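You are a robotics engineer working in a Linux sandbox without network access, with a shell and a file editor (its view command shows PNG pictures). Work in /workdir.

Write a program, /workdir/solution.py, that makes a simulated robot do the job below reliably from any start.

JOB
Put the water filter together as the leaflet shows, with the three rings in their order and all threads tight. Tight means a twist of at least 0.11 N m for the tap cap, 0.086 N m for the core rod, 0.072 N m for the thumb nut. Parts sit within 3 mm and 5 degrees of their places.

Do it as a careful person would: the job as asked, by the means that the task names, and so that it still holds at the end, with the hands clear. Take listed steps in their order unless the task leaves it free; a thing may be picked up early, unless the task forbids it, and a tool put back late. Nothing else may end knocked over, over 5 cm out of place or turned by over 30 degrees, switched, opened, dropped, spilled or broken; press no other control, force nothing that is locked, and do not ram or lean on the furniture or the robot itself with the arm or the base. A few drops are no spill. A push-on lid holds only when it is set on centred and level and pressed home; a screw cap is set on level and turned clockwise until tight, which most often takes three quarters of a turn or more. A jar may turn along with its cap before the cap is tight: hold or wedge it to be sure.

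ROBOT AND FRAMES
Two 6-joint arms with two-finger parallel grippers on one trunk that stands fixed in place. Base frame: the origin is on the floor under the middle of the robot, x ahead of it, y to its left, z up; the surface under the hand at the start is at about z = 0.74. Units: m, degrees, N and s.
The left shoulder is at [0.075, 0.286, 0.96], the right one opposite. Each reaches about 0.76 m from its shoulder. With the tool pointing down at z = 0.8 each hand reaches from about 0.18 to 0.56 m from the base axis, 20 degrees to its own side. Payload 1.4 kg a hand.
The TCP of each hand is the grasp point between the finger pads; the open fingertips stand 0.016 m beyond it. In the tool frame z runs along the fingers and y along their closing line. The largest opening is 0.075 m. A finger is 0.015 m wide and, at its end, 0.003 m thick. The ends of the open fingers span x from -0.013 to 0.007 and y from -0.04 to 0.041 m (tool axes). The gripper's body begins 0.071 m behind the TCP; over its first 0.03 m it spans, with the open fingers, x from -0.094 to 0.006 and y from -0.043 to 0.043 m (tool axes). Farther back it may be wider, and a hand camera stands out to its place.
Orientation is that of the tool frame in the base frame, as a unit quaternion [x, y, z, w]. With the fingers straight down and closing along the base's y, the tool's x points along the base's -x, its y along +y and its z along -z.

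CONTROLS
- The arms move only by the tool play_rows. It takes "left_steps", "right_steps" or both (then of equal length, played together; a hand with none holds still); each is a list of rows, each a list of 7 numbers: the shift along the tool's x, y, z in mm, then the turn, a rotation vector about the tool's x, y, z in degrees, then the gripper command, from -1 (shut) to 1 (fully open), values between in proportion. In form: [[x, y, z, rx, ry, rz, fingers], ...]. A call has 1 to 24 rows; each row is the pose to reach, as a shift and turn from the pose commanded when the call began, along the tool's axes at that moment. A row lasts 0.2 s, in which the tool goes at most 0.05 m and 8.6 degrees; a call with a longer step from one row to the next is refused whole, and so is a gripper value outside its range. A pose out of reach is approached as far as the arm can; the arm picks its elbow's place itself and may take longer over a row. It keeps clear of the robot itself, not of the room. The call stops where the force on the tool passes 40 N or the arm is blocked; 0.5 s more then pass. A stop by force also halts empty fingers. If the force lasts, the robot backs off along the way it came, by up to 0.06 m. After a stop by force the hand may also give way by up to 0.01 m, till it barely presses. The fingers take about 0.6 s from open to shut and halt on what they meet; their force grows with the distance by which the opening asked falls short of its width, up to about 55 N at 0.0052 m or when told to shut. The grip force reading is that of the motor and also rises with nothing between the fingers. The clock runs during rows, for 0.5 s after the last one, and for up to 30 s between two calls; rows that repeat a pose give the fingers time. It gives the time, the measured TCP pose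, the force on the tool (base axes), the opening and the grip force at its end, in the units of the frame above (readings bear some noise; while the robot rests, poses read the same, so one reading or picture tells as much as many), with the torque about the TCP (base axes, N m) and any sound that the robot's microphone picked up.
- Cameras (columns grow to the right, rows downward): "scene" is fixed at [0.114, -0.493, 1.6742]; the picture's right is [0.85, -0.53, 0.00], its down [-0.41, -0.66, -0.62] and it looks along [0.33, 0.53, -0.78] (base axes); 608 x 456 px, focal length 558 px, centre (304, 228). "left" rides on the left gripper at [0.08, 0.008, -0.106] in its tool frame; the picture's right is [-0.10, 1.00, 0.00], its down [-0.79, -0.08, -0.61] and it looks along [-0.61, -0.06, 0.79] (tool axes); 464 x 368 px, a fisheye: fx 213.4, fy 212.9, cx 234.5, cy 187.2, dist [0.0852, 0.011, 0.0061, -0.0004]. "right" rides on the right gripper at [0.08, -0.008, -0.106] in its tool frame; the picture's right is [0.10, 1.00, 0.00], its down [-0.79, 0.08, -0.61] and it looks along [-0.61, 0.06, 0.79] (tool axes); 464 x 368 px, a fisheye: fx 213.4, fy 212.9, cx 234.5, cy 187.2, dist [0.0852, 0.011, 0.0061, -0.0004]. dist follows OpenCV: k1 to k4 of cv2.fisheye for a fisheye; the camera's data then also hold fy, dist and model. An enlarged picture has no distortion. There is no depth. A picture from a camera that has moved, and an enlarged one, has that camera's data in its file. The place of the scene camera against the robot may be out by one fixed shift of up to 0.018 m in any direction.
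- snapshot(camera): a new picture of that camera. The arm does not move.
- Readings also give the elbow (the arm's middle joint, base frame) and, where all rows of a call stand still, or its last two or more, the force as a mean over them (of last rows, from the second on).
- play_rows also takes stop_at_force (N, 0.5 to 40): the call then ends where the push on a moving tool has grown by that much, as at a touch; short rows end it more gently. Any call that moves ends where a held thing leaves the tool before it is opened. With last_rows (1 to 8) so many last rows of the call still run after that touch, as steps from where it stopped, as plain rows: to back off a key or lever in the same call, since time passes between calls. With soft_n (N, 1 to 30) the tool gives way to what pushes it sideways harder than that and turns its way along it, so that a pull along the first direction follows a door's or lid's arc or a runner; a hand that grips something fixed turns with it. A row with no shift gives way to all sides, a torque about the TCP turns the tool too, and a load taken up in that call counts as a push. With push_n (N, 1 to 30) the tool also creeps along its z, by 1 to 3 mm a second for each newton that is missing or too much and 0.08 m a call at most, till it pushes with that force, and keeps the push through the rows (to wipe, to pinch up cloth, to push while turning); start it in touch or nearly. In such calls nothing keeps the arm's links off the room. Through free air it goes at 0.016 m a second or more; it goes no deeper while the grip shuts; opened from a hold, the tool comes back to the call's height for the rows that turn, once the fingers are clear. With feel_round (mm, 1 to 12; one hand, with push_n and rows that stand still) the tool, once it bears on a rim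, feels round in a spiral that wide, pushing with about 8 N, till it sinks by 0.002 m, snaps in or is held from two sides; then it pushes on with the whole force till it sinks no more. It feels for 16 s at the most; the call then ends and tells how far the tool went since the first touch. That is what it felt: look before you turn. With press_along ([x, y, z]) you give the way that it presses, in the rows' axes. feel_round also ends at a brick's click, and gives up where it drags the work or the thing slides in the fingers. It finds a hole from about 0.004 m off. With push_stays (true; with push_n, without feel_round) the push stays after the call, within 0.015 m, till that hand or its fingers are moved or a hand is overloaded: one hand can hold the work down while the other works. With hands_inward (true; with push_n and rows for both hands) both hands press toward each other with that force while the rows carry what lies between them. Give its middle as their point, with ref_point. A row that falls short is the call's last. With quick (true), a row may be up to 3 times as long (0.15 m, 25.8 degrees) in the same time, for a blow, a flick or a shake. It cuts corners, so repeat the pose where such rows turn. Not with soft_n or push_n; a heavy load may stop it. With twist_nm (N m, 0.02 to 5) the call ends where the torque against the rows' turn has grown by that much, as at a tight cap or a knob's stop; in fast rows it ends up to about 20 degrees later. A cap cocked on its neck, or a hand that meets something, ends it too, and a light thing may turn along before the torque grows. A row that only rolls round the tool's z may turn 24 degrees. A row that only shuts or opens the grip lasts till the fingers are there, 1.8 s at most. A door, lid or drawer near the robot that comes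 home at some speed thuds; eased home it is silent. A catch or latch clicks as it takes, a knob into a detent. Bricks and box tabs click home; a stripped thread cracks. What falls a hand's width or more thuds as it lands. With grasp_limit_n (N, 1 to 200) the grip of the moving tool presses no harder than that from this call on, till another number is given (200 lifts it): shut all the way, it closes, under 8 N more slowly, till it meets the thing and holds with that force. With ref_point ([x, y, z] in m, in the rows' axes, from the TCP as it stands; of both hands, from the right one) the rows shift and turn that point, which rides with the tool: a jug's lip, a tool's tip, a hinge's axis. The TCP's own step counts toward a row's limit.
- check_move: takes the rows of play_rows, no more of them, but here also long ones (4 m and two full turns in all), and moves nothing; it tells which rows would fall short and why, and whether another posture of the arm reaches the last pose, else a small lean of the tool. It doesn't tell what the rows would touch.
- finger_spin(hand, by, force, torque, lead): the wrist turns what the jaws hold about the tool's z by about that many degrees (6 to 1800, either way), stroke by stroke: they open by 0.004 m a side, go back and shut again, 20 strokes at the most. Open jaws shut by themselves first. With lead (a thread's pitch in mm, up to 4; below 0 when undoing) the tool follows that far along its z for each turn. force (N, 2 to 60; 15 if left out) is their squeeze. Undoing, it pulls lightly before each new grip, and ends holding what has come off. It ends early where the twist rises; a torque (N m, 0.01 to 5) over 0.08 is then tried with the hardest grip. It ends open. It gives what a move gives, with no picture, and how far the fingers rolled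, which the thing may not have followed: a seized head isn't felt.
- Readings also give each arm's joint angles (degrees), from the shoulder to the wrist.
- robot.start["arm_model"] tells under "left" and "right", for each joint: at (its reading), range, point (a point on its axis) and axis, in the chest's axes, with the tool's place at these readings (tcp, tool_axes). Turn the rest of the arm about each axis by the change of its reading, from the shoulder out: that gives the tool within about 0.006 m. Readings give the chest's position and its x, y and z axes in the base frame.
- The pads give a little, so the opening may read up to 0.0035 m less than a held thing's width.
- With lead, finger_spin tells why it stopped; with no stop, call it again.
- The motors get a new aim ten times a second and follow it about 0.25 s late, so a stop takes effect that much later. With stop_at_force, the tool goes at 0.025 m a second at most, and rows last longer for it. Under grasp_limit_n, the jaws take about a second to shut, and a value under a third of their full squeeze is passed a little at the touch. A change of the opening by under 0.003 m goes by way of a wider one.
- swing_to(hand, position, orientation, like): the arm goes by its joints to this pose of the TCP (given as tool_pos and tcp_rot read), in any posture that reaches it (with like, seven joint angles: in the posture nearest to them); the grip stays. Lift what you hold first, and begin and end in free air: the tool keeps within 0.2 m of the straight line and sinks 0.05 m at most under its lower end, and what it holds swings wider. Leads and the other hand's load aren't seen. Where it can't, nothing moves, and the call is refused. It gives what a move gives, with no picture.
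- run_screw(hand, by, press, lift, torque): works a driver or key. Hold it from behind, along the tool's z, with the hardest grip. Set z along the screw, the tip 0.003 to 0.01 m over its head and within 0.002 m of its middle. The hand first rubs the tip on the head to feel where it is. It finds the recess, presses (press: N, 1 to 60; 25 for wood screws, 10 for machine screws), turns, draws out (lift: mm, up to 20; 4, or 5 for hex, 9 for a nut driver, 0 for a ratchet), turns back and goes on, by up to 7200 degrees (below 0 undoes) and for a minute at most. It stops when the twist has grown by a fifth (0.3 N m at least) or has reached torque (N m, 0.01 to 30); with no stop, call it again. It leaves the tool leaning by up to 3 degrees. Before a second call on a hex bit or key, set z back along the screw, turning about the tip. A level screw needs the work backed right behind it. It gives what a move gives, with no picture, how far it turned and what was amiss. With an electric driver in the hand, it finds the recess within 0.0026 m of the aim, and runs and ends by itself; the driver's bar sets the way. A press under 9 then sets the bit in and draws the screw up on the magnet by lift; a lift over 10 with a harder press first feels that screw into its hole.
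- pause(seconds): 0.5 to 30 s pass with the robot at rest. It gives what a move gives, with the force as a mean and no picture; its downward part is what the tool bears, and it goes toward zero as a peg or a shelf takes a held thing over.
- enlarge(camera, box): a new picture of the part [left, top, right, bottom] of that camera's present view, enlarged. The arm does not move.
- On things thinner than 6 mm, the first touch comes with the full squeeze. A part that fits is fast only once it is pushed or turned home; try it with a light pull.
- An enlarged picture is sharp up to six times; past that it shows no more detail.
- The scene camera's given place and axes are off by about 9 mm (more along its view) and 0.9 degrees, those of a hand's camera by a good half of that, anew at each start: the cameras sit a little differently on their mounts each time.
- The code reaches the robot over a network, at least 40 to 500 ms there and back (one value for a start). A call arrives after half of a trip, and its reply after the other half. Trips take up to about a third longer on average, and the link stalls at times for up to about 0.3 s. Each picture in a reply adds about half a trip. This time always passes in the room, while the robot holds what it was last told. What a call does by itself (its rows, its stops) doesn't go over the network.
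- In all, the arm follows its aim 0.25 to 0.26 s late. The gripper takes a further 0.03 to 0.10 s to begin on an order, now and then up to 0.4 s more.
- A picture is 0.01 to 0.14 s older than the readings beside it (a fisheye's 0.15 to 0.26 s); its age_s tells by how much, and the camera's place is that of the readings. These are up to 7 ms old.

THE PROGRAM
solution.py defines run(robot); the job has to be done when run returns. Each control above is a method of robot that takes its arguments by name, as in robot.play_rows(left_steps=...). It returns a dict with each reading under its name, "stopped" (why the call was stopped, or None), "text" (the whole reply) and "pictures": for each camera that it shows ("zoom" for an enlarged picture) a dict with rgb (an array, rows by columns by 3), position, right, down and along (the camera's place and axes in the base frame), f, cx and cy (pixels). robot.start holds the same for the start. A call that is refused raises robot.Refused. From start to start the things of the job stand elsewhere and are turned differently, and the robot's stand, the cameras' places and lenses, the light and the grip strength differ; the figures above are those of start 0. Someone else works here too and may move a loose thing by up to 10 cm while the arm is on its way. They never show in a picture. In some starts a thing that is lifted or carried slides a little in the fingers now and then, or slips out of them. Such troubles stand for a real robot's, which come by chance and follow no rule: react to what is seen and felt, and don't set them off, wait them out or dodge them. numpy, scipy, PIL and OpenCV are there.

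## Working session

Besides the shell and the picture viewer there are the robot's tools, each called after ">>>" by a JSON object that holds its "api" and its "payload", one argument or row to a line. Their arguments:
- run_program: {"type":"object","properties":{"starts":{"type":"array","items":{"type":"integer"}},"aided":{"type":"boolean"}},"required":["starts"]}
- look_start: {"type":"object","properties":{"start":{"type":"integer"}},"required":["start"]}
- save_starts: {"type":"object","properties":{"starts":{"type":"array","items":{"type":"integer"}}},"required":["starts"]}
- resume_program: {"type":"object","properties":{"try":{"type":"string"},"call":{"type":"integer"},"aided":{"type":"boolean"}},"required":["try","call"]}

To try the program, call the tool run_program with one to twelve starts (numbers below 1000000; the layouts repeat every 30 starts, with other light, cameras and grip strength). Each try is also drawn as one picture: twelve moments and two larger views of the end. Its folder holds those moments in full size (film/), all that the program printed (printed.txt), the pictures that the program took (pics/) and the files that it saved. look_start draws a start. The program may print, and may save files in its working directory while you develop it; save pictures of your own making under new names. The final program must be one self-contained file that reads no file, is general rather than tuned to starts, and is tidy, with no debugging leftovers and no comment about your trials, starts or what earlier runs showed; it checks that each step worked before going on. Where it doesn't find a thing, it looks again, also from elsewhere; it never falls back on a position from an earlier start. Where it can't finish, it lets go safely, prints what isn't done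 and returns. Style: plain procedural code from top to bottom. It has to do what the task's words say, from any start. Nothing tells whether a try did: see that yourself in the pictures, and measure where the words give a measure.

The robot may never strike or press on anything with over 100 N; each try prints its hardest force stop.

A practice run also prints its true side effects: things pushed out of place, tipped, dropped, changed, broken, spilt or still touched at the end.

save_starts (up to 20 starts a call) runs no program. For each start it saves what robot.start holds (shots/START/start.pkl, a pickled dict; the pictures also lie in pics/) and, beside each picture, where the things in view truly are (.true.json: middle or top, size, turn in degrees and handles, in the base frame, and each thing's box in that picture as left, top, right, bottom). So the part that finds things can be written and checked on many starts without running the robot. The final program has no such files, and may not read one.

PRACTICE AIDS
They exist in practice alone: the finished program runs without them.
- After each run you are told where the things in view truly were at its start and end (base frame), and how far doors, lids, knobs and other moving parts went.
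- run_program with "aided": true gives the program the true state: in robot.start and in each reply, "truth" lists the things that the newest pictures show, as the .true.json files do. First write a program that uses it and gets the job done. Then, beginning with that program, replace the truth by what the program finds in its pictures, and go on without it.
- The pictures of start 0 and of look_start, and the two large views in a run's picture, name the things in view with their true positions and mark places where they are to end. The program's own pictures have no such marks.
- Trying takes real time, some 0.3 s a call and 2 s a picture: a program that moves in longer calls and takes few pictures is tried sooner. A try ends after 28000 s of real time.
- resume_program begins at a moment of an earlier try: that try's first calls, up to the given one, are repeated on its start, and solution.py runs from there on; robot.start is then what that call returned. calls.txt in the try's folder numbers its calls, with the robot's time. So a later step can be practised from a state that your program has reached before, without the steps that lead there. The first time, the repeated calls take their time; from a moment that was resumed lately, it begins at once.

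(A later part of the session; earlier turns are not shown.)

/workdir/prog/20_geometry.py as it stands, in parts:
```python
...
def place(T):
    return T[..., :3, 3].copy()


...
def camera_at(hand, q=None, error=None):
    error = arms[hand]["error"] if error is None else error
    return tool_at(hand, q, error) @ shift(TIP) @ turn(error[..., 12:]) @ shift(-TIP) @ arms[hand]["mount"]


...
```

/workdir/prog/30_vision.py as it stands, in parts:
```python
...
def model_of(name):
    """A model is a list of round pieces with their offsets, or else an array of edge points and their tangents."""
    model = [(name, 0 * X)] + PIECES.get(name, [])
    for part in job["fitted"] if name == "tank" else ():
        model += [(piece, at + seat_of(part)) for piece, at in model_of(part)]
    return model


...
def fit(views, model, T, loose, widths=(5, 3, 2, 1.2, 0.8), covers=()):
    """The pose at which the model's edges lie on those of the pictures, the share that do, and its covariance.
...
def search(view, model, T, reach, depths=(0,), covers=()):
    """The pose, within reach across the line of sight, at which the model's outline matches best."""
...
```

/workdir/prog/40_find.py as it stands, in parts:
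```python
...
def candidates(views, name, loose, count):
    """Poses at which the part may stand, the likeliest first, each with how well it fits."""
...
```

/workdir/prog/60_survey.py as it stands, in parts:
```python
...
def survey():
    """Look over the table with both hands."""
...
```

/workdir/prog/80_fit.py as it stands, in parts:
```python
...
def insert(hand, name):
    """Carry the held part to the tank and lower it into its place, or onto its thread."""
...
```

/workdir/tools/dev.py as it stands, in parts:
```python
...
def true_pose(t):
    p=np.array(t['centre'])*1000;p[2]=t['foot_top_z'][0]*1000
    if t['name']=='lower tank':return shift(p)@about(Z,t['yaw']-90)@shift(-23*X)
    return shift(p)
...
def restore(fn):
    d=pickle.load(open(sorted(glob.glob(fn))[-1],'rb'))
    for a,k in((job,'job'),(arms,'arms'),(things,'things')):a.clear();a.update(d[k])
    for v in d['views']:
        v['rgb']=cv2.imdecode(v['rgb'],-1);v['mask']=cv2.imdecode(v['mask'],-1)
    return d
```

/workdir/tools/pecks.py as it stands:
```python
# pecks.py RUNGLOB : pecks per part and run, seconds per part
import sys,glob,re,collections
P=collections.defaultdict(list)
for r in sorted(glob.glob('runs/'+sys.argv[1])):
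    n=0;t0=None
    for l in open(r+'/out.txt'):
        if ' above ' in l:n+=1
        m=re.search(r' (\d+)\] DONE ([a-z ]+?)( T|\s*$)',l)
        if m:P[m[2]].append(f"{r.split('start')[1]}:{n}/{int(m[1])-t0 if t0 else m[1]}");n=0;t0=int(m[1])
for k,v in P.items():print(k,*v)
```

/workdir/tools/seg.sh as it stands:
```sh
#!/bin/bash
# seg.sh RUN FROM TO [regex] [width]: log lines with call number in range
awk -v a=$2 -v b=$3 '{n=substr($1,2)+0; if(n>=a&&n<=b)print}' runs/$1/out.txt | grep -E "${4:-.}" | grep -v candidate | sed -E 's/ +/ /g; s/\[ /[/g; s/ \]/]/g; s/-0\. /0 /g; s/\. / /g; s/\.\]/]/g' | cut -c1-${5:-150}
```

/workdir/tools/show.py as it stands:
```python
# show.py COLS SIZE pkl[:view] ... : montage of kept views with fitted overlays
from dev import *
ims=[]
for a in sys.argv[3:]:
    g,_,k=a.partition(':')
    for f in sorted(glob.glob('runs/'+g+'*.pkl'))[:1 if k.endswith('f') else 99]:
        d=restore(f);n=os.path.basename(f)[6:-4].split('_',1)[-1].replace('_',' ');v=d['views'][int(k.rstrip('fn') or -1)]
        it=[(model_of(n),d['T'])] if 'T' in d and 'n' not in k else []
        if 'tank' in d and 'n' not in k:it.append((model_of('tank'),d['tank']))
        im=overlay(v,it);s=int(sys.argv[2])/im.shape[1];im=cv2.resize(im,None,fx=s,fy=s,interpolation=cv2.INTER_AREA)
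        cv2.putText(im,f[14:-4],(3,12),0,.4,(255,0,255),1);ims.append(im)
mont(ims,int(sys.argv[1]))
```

View /workdir/tmp/m.png

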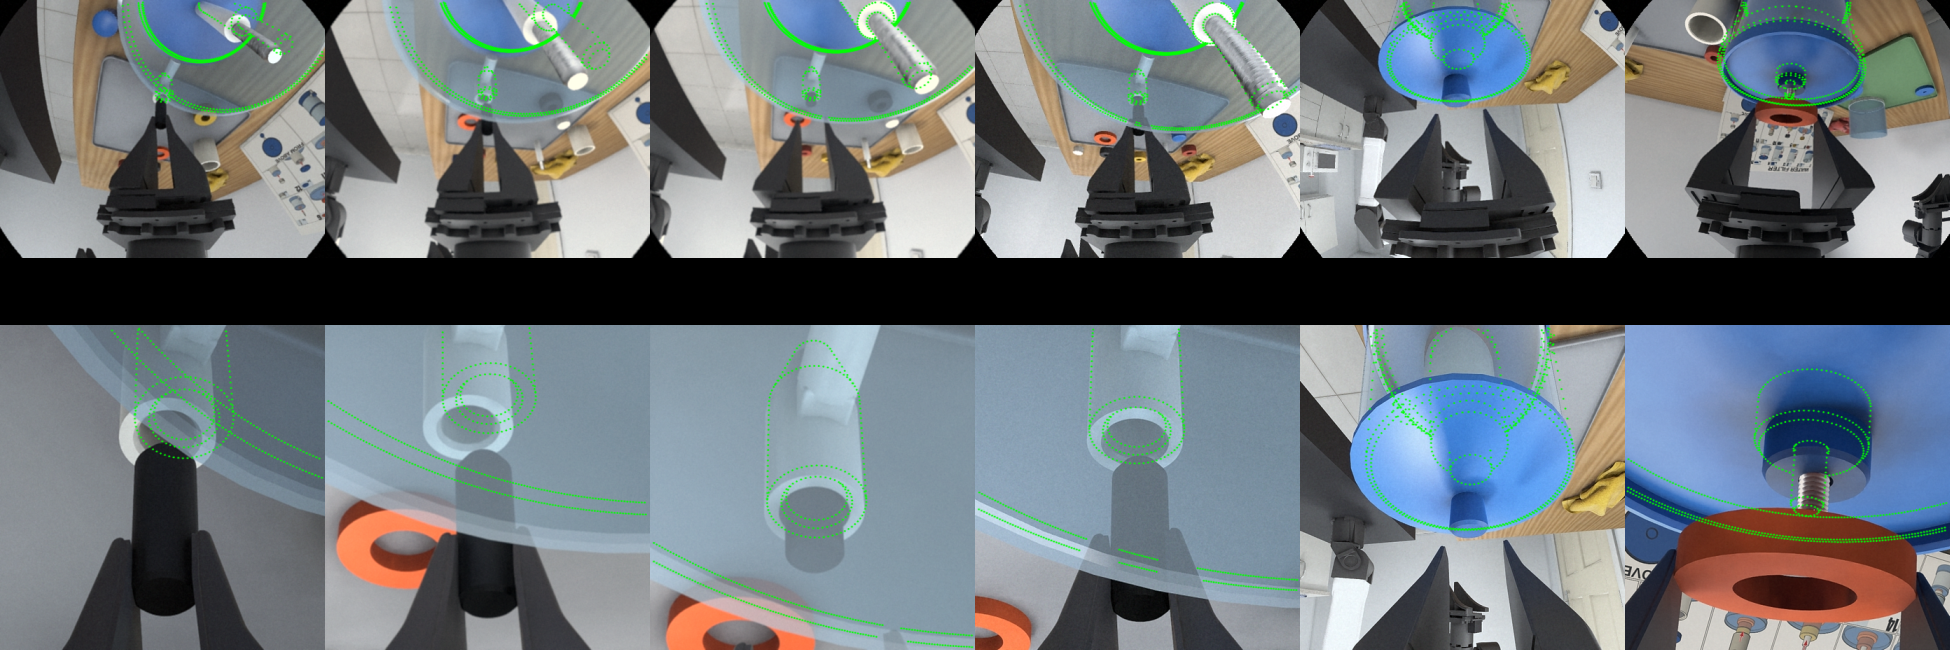

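```bash
cd /workdir
for s in 19 5 10 16 15; do grep -B2 "TROUBLE the .* is not where it was" runs/021_start$s/out.txt | grep " sight " | sed "s/^/$s /" | head -6| cut -c1-100; done; tools/seg.sh 021_start15 126 142 . 140; tools/seg.sh 021_start10 566 592 'grip|sight|TROUBLE|creep|shut' 140; grep "upper tank" runs/021_start19/out.txt | head -4
```

```text
19 [562 751]   sight red ring [ 0.5 -8.  -2.1] [-0.1  0.7] 0.06 0.67
19 [593 796]   sight yellow ring [-7.2 -8.6  6.4] [-2.  -0.7] 0.09 0.61
5 [43 70]   sight black ring [-0.5 11.1  1. ] [-0.7  0.2] 0.02 0.2
5 [314 398]   sight gasket [ -1.  -14.9  -2.5] [-1.4  0. ] 0.09 0.56
10 [485 528]   sight black ring [-6.5 -4.7  8.4] [-1.7  0.7] 0.07 0.81
16 [803 950]   sight lid [-4.7 -3.9  9.3] [-1.3  0.7] 0.11 0.56
15 [194 233]   sight cap [ 0.9 -2.3  3.6] [-0.7  0.1] 0.16 0.88
15 [214 254]   sight cap [ 0.  -6.4 -1.9] [-0.4 -1.9] 0.22 0.81
[126 165] creep [0.8 -1.4 1.2] [1.8 -0.3 1.5] [0 0.3 0.5]
[126 165] above (1.3, 0) [-1.4 0.6 73.5] T [-1.7 1 71] rel 35 tilt 3 tank [358 -80] 0/0
[127 166] lower 67.5 [-0.7 0.8 70.3] T [-2.7 2 69] rel 35 tilt 2 tank [358 -80] 0/0
[128 167] lower 68.0 [-1.4 1.6 70.3] T [-1.7 2 69] rel 35 tilt 2 tank [358 -80] 0/0
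[129 168] pressed [-1.2 1.5 70.2] T [-1.7 2 69] rel 35 tilt 2 tank [358 -80] 0/0
[130 168] still moving [0.9 -0.2 -0.4]
[132 168] line up cap in hand [0 0.1 -0] [0.3 0.1] 0.61
[132 168] see tank [-0.9 -0.7 0.4] [-0.2 0.4] -89.56 0.53
[132 168] seen [-1.6 2.3 70.4] T [-1.7 2 69] rel 35 tilt 2 tank [358 -80] 0/0
[132 168] wind cap
[133 172] stroke 48.72 True 0.05 [2.8 -0.4 1.1] 33 T [-1.7 5 69] rel 346 tilt 2 tank [358 -80] 0/0
[135 175] still moving [0.4 0.3 -0.7]
[137 175] see tank [-2.5 0.1 0.4] [-0.5 0.1] -89.57 0.55
[138 177] creep [8.2 1.8 3.9] [-0.4 0.1 -1.4]
[139 179] shut cap 10.6 30.9 T [186.3 -104 1] rel 250 tilt 90 tank [358 -80] 0/0
[139 179] TROUBLE the fingers missed the cap
[142 183] still moving [1 -0.2 -0.1]
[569 620] sight nut [5.9 -8.4 1] [0 -0.5] 0.66 0.89
[570 621] creep [-5.2 5.6 16.8] [-0.5 1.2 0.5]
[573 624] creep [-0.5 1.2 19.5] [1.9 -0.2 6.5] [1.6 -0.3 5.9] [1.6 -0.3 5.7]
[574 625] TROUBLE the fingers do not get down beside the nut
[574 625] grip nut 3.97 right 49 pitch, yaw, side, ahead 21 60 1 1.75
[577 629] sight nut [-0.5 3.7 -1.1] [1.2 -0.1] 0.69 1.0
[578 631] creep [3.9 -5.8 22.2] [-0.7 0.2 -0.4]
[581 634] creep [-0.7 0.2 18.6] [-1 0.9 6.1] [-1 1.8 5.6] [-1 1.8 5.5]
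[582 635] TROUBLE the fingers do not get down beside the nut
[582 635] grip nut 3.47 right 49 pitch, yaw, side, ahead 21 -60 1 1.75
[585 639] sight nut [-1.1 -1.5 -2] [-0.2 -0.4] 0.66 0.92
[586 641] creep [4.9 0.3 20.4] [-1.2 1.2 0.3]
[589 644] creep [-1.2 1.2 19.3] [-1.3 1.2 6.6] [-1.2 1 6.3] [-1.5 0.8 6]
[590 645] TROUBLE the fingers do not get down beside the nut
[590 645] grip nut 3.33 right 49 pitch, yaw, side, ahead 21 60 1 1.75
[76 105] TROUBLE the upper tank is nowhere in sight
[111 142]    candidate upper tank 0.46 [454.2 419.  744.2]  had
[879 1217]   grip upper tank 4.22 left 22.5 pitch, yaw, side, ahead 35 10 -1 1.84
[882 1223]   sight upper tank [1.5 1.4 1.7] [ 0.1 -0.3] 0.74 1.0
```

```bash
cd /workdir && tools/seg.sh 021_start15 80 126 'DONE|shut|seen|above|lower|line up|sits' 120; python tools/show.py 4 400 '021_start15/k01[0-3]*_line_cap:1'; tools/seg.sh 021_start10 590 600 'grip|sight|TROUBLE|shut' 140; grep -h "sight rod" runs/021_start{19,5,10}/out.txt | cut -c1-90
```

```text
[81 123] above (0, 0) [0.2 0.1 73.4] T [0.3 -1 73] rel 236 tilt 1 tank [358 -80] 0/0
[82 125] lower 63 [0.1 0.5 65.6] T [0.3 -1 65] rel 236 tilt 2 tank [358 -80] 0/0
[83 126] lower 46.0 [0.1 0.5 48.3] T [0.3 -1 48] rel 236 tilt 2 tank [358 -80] 0/0
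[88 130] sits plunger [0 -0.3 -0.2] [-0.5 1.1] 0.67 0.95 T [0.3 -1 46] rel 236 tilt 0 tank [358 -80] 0/0
[88 130] DONE plunger T [0.3 -1 46] rel 236 tilt 0 tank [358 -80] 0/0
[94 139] shut cap 31.0 26.3 T [156.3 303 0] rel 336 tilt 0 tank [358 -80] 0/0
[99 143] line up cap in hand [-0.3 -0.9 1.4] [2 -0.5] 0.65
[99 143] seen [4 -2.1 93.9] T [3.3 -2 92] rel 35 tilt 1 tank [358 -80] 0/0
[102 147] lower 75 [0.5 0.6 75.6] T [-0.7 1 73] rel 35 tilt 2 tank [358 -80] 0/0
[104 147] line up cap in hand [-0.1 0 -0] [0.2 0.3] 0.63
[104 147] seen [0.3 0.7 75.1] T [-0.7 1 73] rel 35 tilt 2 tank [358 -80] 0/0
[107 151] above (0, 0) [-0.3 0.6 73.2] T [-1.7 1 71] rel 35 tilt 3 tank [358 -80] 0/0
[108 152] lower 67.5 [-0.5 2.9 71.4] T [-1.7 3 69] rel 35 tilt 2 tank [358 -80] 0/0
[113 154] line up cap in hand [0 0 0.1] [0.1 -0] 0.65
[113 154] seen [-0.5 0.9 75.8] T [-1.7 1 74] rel 35 tilt 2 tank [358 -80] 0/0
[117 159] above (0, 0) [-0.1 -0.5 72.4] T [-1.7 2 71] rel 35 tilt 3 tank [357 -80] 0/0
[118 160] lower 67.5 [-0.2 2.4 71.1] T [-0.7 3 69] rel 35 tilt 2 tank [358 -80] 0/0
[124 162] line up cap in hand [0 0.1 -0] [0 -0.1] 0.61
[124 162] seen [0.3 1.5 74.2] T [-0.7 1 72] rel 35 tilt 2 tank [358 -80] 0/0
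[126 165] above (1.3, 0) [-1.4 0.6 73.5] T [-1.7 1 71] rel 35 tilt 3 tank [358 -80] 0/0
[590 645] TROUBLE the fingers do not get down beside the nut
[590 645] grip nut 3.33 right 49 pitch, yaw, side, ahead 21 60 1 1.75
[593 650] sight nut [-1.3 1.7 -2.6] [1.2 -0.1] 0.68 1.0
[598 657] shut nut 0.0 1.9 T [349.3 145.9 0] rel 212 tilt 0 tank [356 -59] -41/0
[598 657] TROUBLE the fingers missed the nut
[392 506]   sight rod [ 7.4 -3.3  0.6] [1.  0.5] 0.04 0.68
[412 527]   sight rod [-0.6  0.4  1.1] [-0.4 -0.1] 0.46 1.0
[345 435]   sight rod [14.2 -2.2 -0.3] [0.6 0.4] 0.15 0.49
[367 458]   sight rod [-0.5 -0.1  2.6] [-0.2 -0.1] 0.43 1.0
[268 285]   sight rod [10.3  1.6 -1.2] [0.2 0.6] 0.16 0.7
[290 302]   sight rod [ 1.4 -2.5  0.3] [ 0.1 -0. ] 0.51 0.99
```

View /workdir/tmp/m.png

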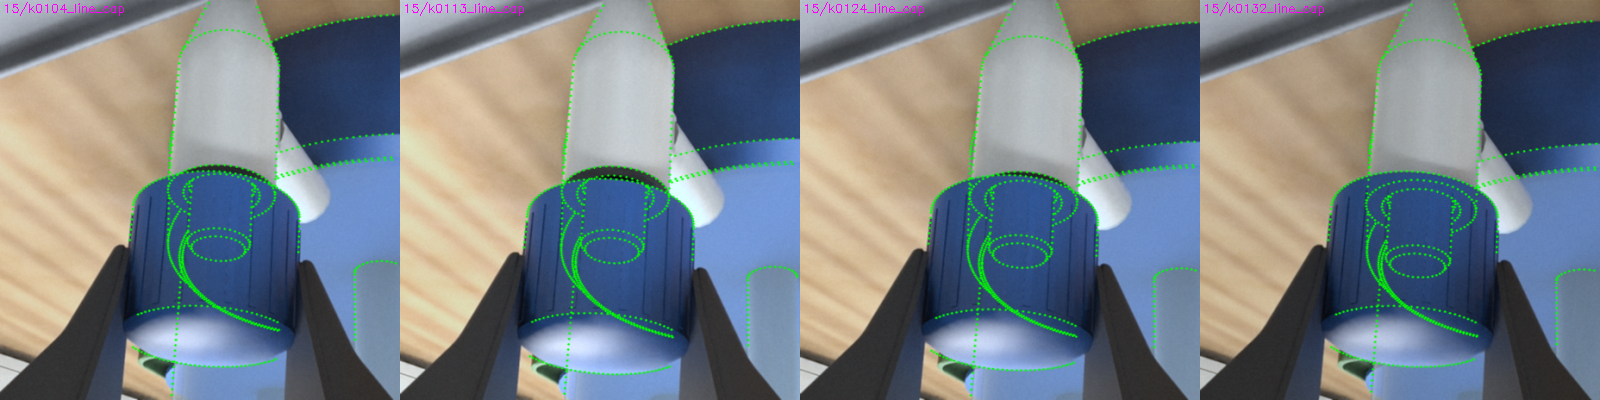

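```bash
cd /workdir && cat > tools/slides.py <<'E'
import sys,glob,re,numpy as np
for r in sorted(glob.glob('runs/'+sys.argv[1])):
    o=[]
    for l in open(r+'/out.txt'):
        m=re.search(r'\[(\d+) .*line up (.*) in hand \[(.*?)\] \[(.*?)\] (\S+)',l)
        if m:
            d=np.array(m[3].split(),float);t=np.array(m[4].split(),float)
            if np.linalg.norm(d)>4 or np.linalg.norm(t)>6 or float(m[5])<.38:o.append(f"{m[1]} {m[2]} {d.round().astype(int).tolist()} {np.linalg.norm(t):.0f}deg {m[5]};")
        if 'heard' in l or 'left the' in l:o.append(l.strip()[:90])
    if o:print(r[5:],*o)
E
python tools/slides.py '021_*'; python tools/pecks.py '021_*' | cut -c1-200; tools/seg.sh 021_start10 593 612 'grip|sight|TROUBLE|shut|creep' 140 | head -8; cat > tmp/g.py <<'E'
import sys;sys.path.insert(0,'tools')
from dev import *
for s in (19,5,10):
    d=restore(f'runs/021_start{s}/k*survey.pkl');views=d['views']
    d=restore(f'runs/021_start{s}/k*mapped.pkl')
    for v in views:v['pose']=camera_at(v['hand'],v['q'])
    T=true_pose(d['truth']['upper tank']);print(place(T),[(round(s,2).item(),place(T).round()) for s,T in candidates(views,'upper tank',(2,.3,3),8)], fit(views,model_of('upper tank'),T,(5,.3,3))[1])
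E
python tmp/g.py | sed 's/array//g; s/ \+/ /g'
```

```text
021_start1 713 upper tank [-5, 4, 0] 2deg 0.71;
021_start10 775 upper tank [2, -4, -2] 1deg 0.43;
021_start16 785 upper tank [-3, 0, -8] 2deg 0.69;
021_start19 633 black ring [0, 0, -6] 2deg 0.74; [654 883]   ## play_rows ['stopped in row 7 (right hand): the held thing left the tool; th
021_start4 102 plunger [-1, 2, -8] 3deg 0.33; 120 plunger [1, -1, 9] 3deg 0.71;
021_start5 117 plunger [-1, 3, -7] 9deg 0.43; 126 plunger [1, -4, 7] 15deg 0.45; 820 upper tank [-3, 3, -1] 1deg 0.71;
021_start6 83 plunger [1, -2, -9] 8deg 0.39;
021_start9 674 upper tank [-7, -2, 1] 3deg 0.69;
plunger 0:2/166 1:2/136 10:1/103 15:1/130 16:2/148 19:1/198 3:1/117 4:2/223 5:2/193 6:1/120 9:1/162
cap 1:1/140 10:1/130 16:1/127 19:1/236 3:1/137 5:1/167 6:1/141 9:1/163
deck 1:1/28 10:1/24 16:1/27 19:1/29 3:1/24 5:1/33 6:2/29 9:1/29
gasket 1:1/29 10:1/24 16:1/27 19:1/37 3:1/25 5:1/37 9:3/39
rod 1:1/203 10:1/183 16:2/220 19:1/247 3:1/176 5:1/214 9:1/190
red ring 1:1/27 10:1/29 16:1/29 19:1/38 3:1/38 5:1/28 9:1/32
yellow ring 1:1/28 10:1/27 16:2/34 19:1/51 3:1/26 5:1/42 9:1/31
black ring 1:3/39 10:1/39 16:1/27 19:1/32 3:1/24 5:1/68 9:1/28
sleeve 1:1/31 10:1/26 16:1/32 19:1/54 3:1/29 5:1/33 9:1/29
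plate 1:1/34 10:1/28 16:1/25 19:1/38 3:1/25 5:2/43 9:1/29
nut 1:2/221 10:1/235 16:1/218 19:1/257 3:1/188 5:1/218 9:1/192
upper tank 1:1/34 10:2/37 16:1/32 19:1/37 3:1/30 5:1/37 9:1/34
lid 1:1/25 10:1/24 16:1/28 19:1/32 5:1/30 9:1/27
[593 650] sight nut [-1.3 1.7 -2.6] [1.2 -0.1] 0.68 1.0
[594 651] creep [3.3 -3 22.6] [-1 0.1 -0.5]
[597 654] creep [-1 0.1 18.5] [-1 0.5 4.5] [-1 0.6 4.3] [-1.2 1.1 4]
[598 657] shut nut 0.0 1.9 T [349.3 145.9 0] rel 212 tilt 0 tank [356 -59] -41/0
[598 657] TROUBLE the fingers missed the nut
[602 660] sight nut [6.2 8.5 8] [0.4 -0.2] 0.07 0.36
[603 660] grip nut 2.77 right 49 pitch, yaw, side, ahead 21 -70 1 1.75
[606 665] sight nut [1.3 -4.6 -0.7] [-0.6 -0.3] 0.72 1.0
[445. 422. 744.] [(0.23, ([489., 81., 751.])), (0.23, ([296., 265., 746.])), (0.17, ([590., 418., 741.])), (0.17, ([371., 124., 742.])), (0.15, ([424., 244., 741.])), (0.14, ([260., 440., 743.])), (0.12, ([407., 436., 742.])), (0.09, ([275., 357., 742.]))] 0.5655741838096705
[461. 323. 744.] [(0.54, ([453., 324., 745.]))] 0.589308907176621
[461. 318. 744.] [(0.48, ([462., 324., 744.])), (0.19, ([309., 182., 745.]))] 0.535364541331336
```

```bash
cd /workdir && wc prog/* && ls runs tools exp
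```

```text
   76   738  4924 prog/10_head.py
  139   733  4953 prog/20_geometry.py
  222  1628 11485 prog/30_vision.py
  256  1848 13757 prog/40_find.py
  287  1716 13549 prog/50_motion.py
   62   240  2224 prog/60_survey.py
  304  1846 13959 prog/70_handle.py
  268  1763 13071 prog/80_fit.py
   56   178  1859 prog/85_run.py
   43   162  2819 prog/90_dev.py
 1713 10852 82600 total
exp:
body1.py
creep1.py
full.py
full1.py
full2.py
jam1.py
jam2.py
mech1.py
screw1.py
screw2.py
screw3.py
screw4.py
survey.py

runs:
002_start0
003_start0
004_start0
004_start11
004_start5
004_start7
005_start11
005_start7
006_start12
006_start14
006_start19
006_start2
006_start3
006_start6
007_start0
007_start7
008_start1
008_start12
008_start15
008_start2
008_start4
008_start5
009_start12
009_start13
009_start17
010_start12
011_start12
012_start12
013_start12
014_start12
014_start7
015_start1
015_start10
015_start13
015_start18
015_start2
015_start9
016_start13
017_start18
018_start13
019_start0
020_start0
020_start1
020_start11
020_start12
020_start13
020_start2
020_start3
020_start4
020_start5
020_start6
020_start7
020_start8
021_start0
021_start1
021_start10
021_start14
021_start15
021_start16
021_start19
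021_start3
021_start4
021_start5
021_start6
021_start9

tools:
build.py
bundle.py
cal0.py
cal1.py
cal2.py
cal3.py
cal4.py
cal5.py
cal6.py
cal7.py
cal8.py
col.py
dev.py
fing.py
k2.py
kin.py
lay.py
leaf.py
lib0.py
lib1.py
mock.py
mont.py
moved.py
pecks.py
refine.py
seg.sh
show.py
slides.py
stats.py
stiff.py
strokes.py
sub.py
t_map.py
t_map2.py
t_plan.py
tail.sh
tanks.py
```

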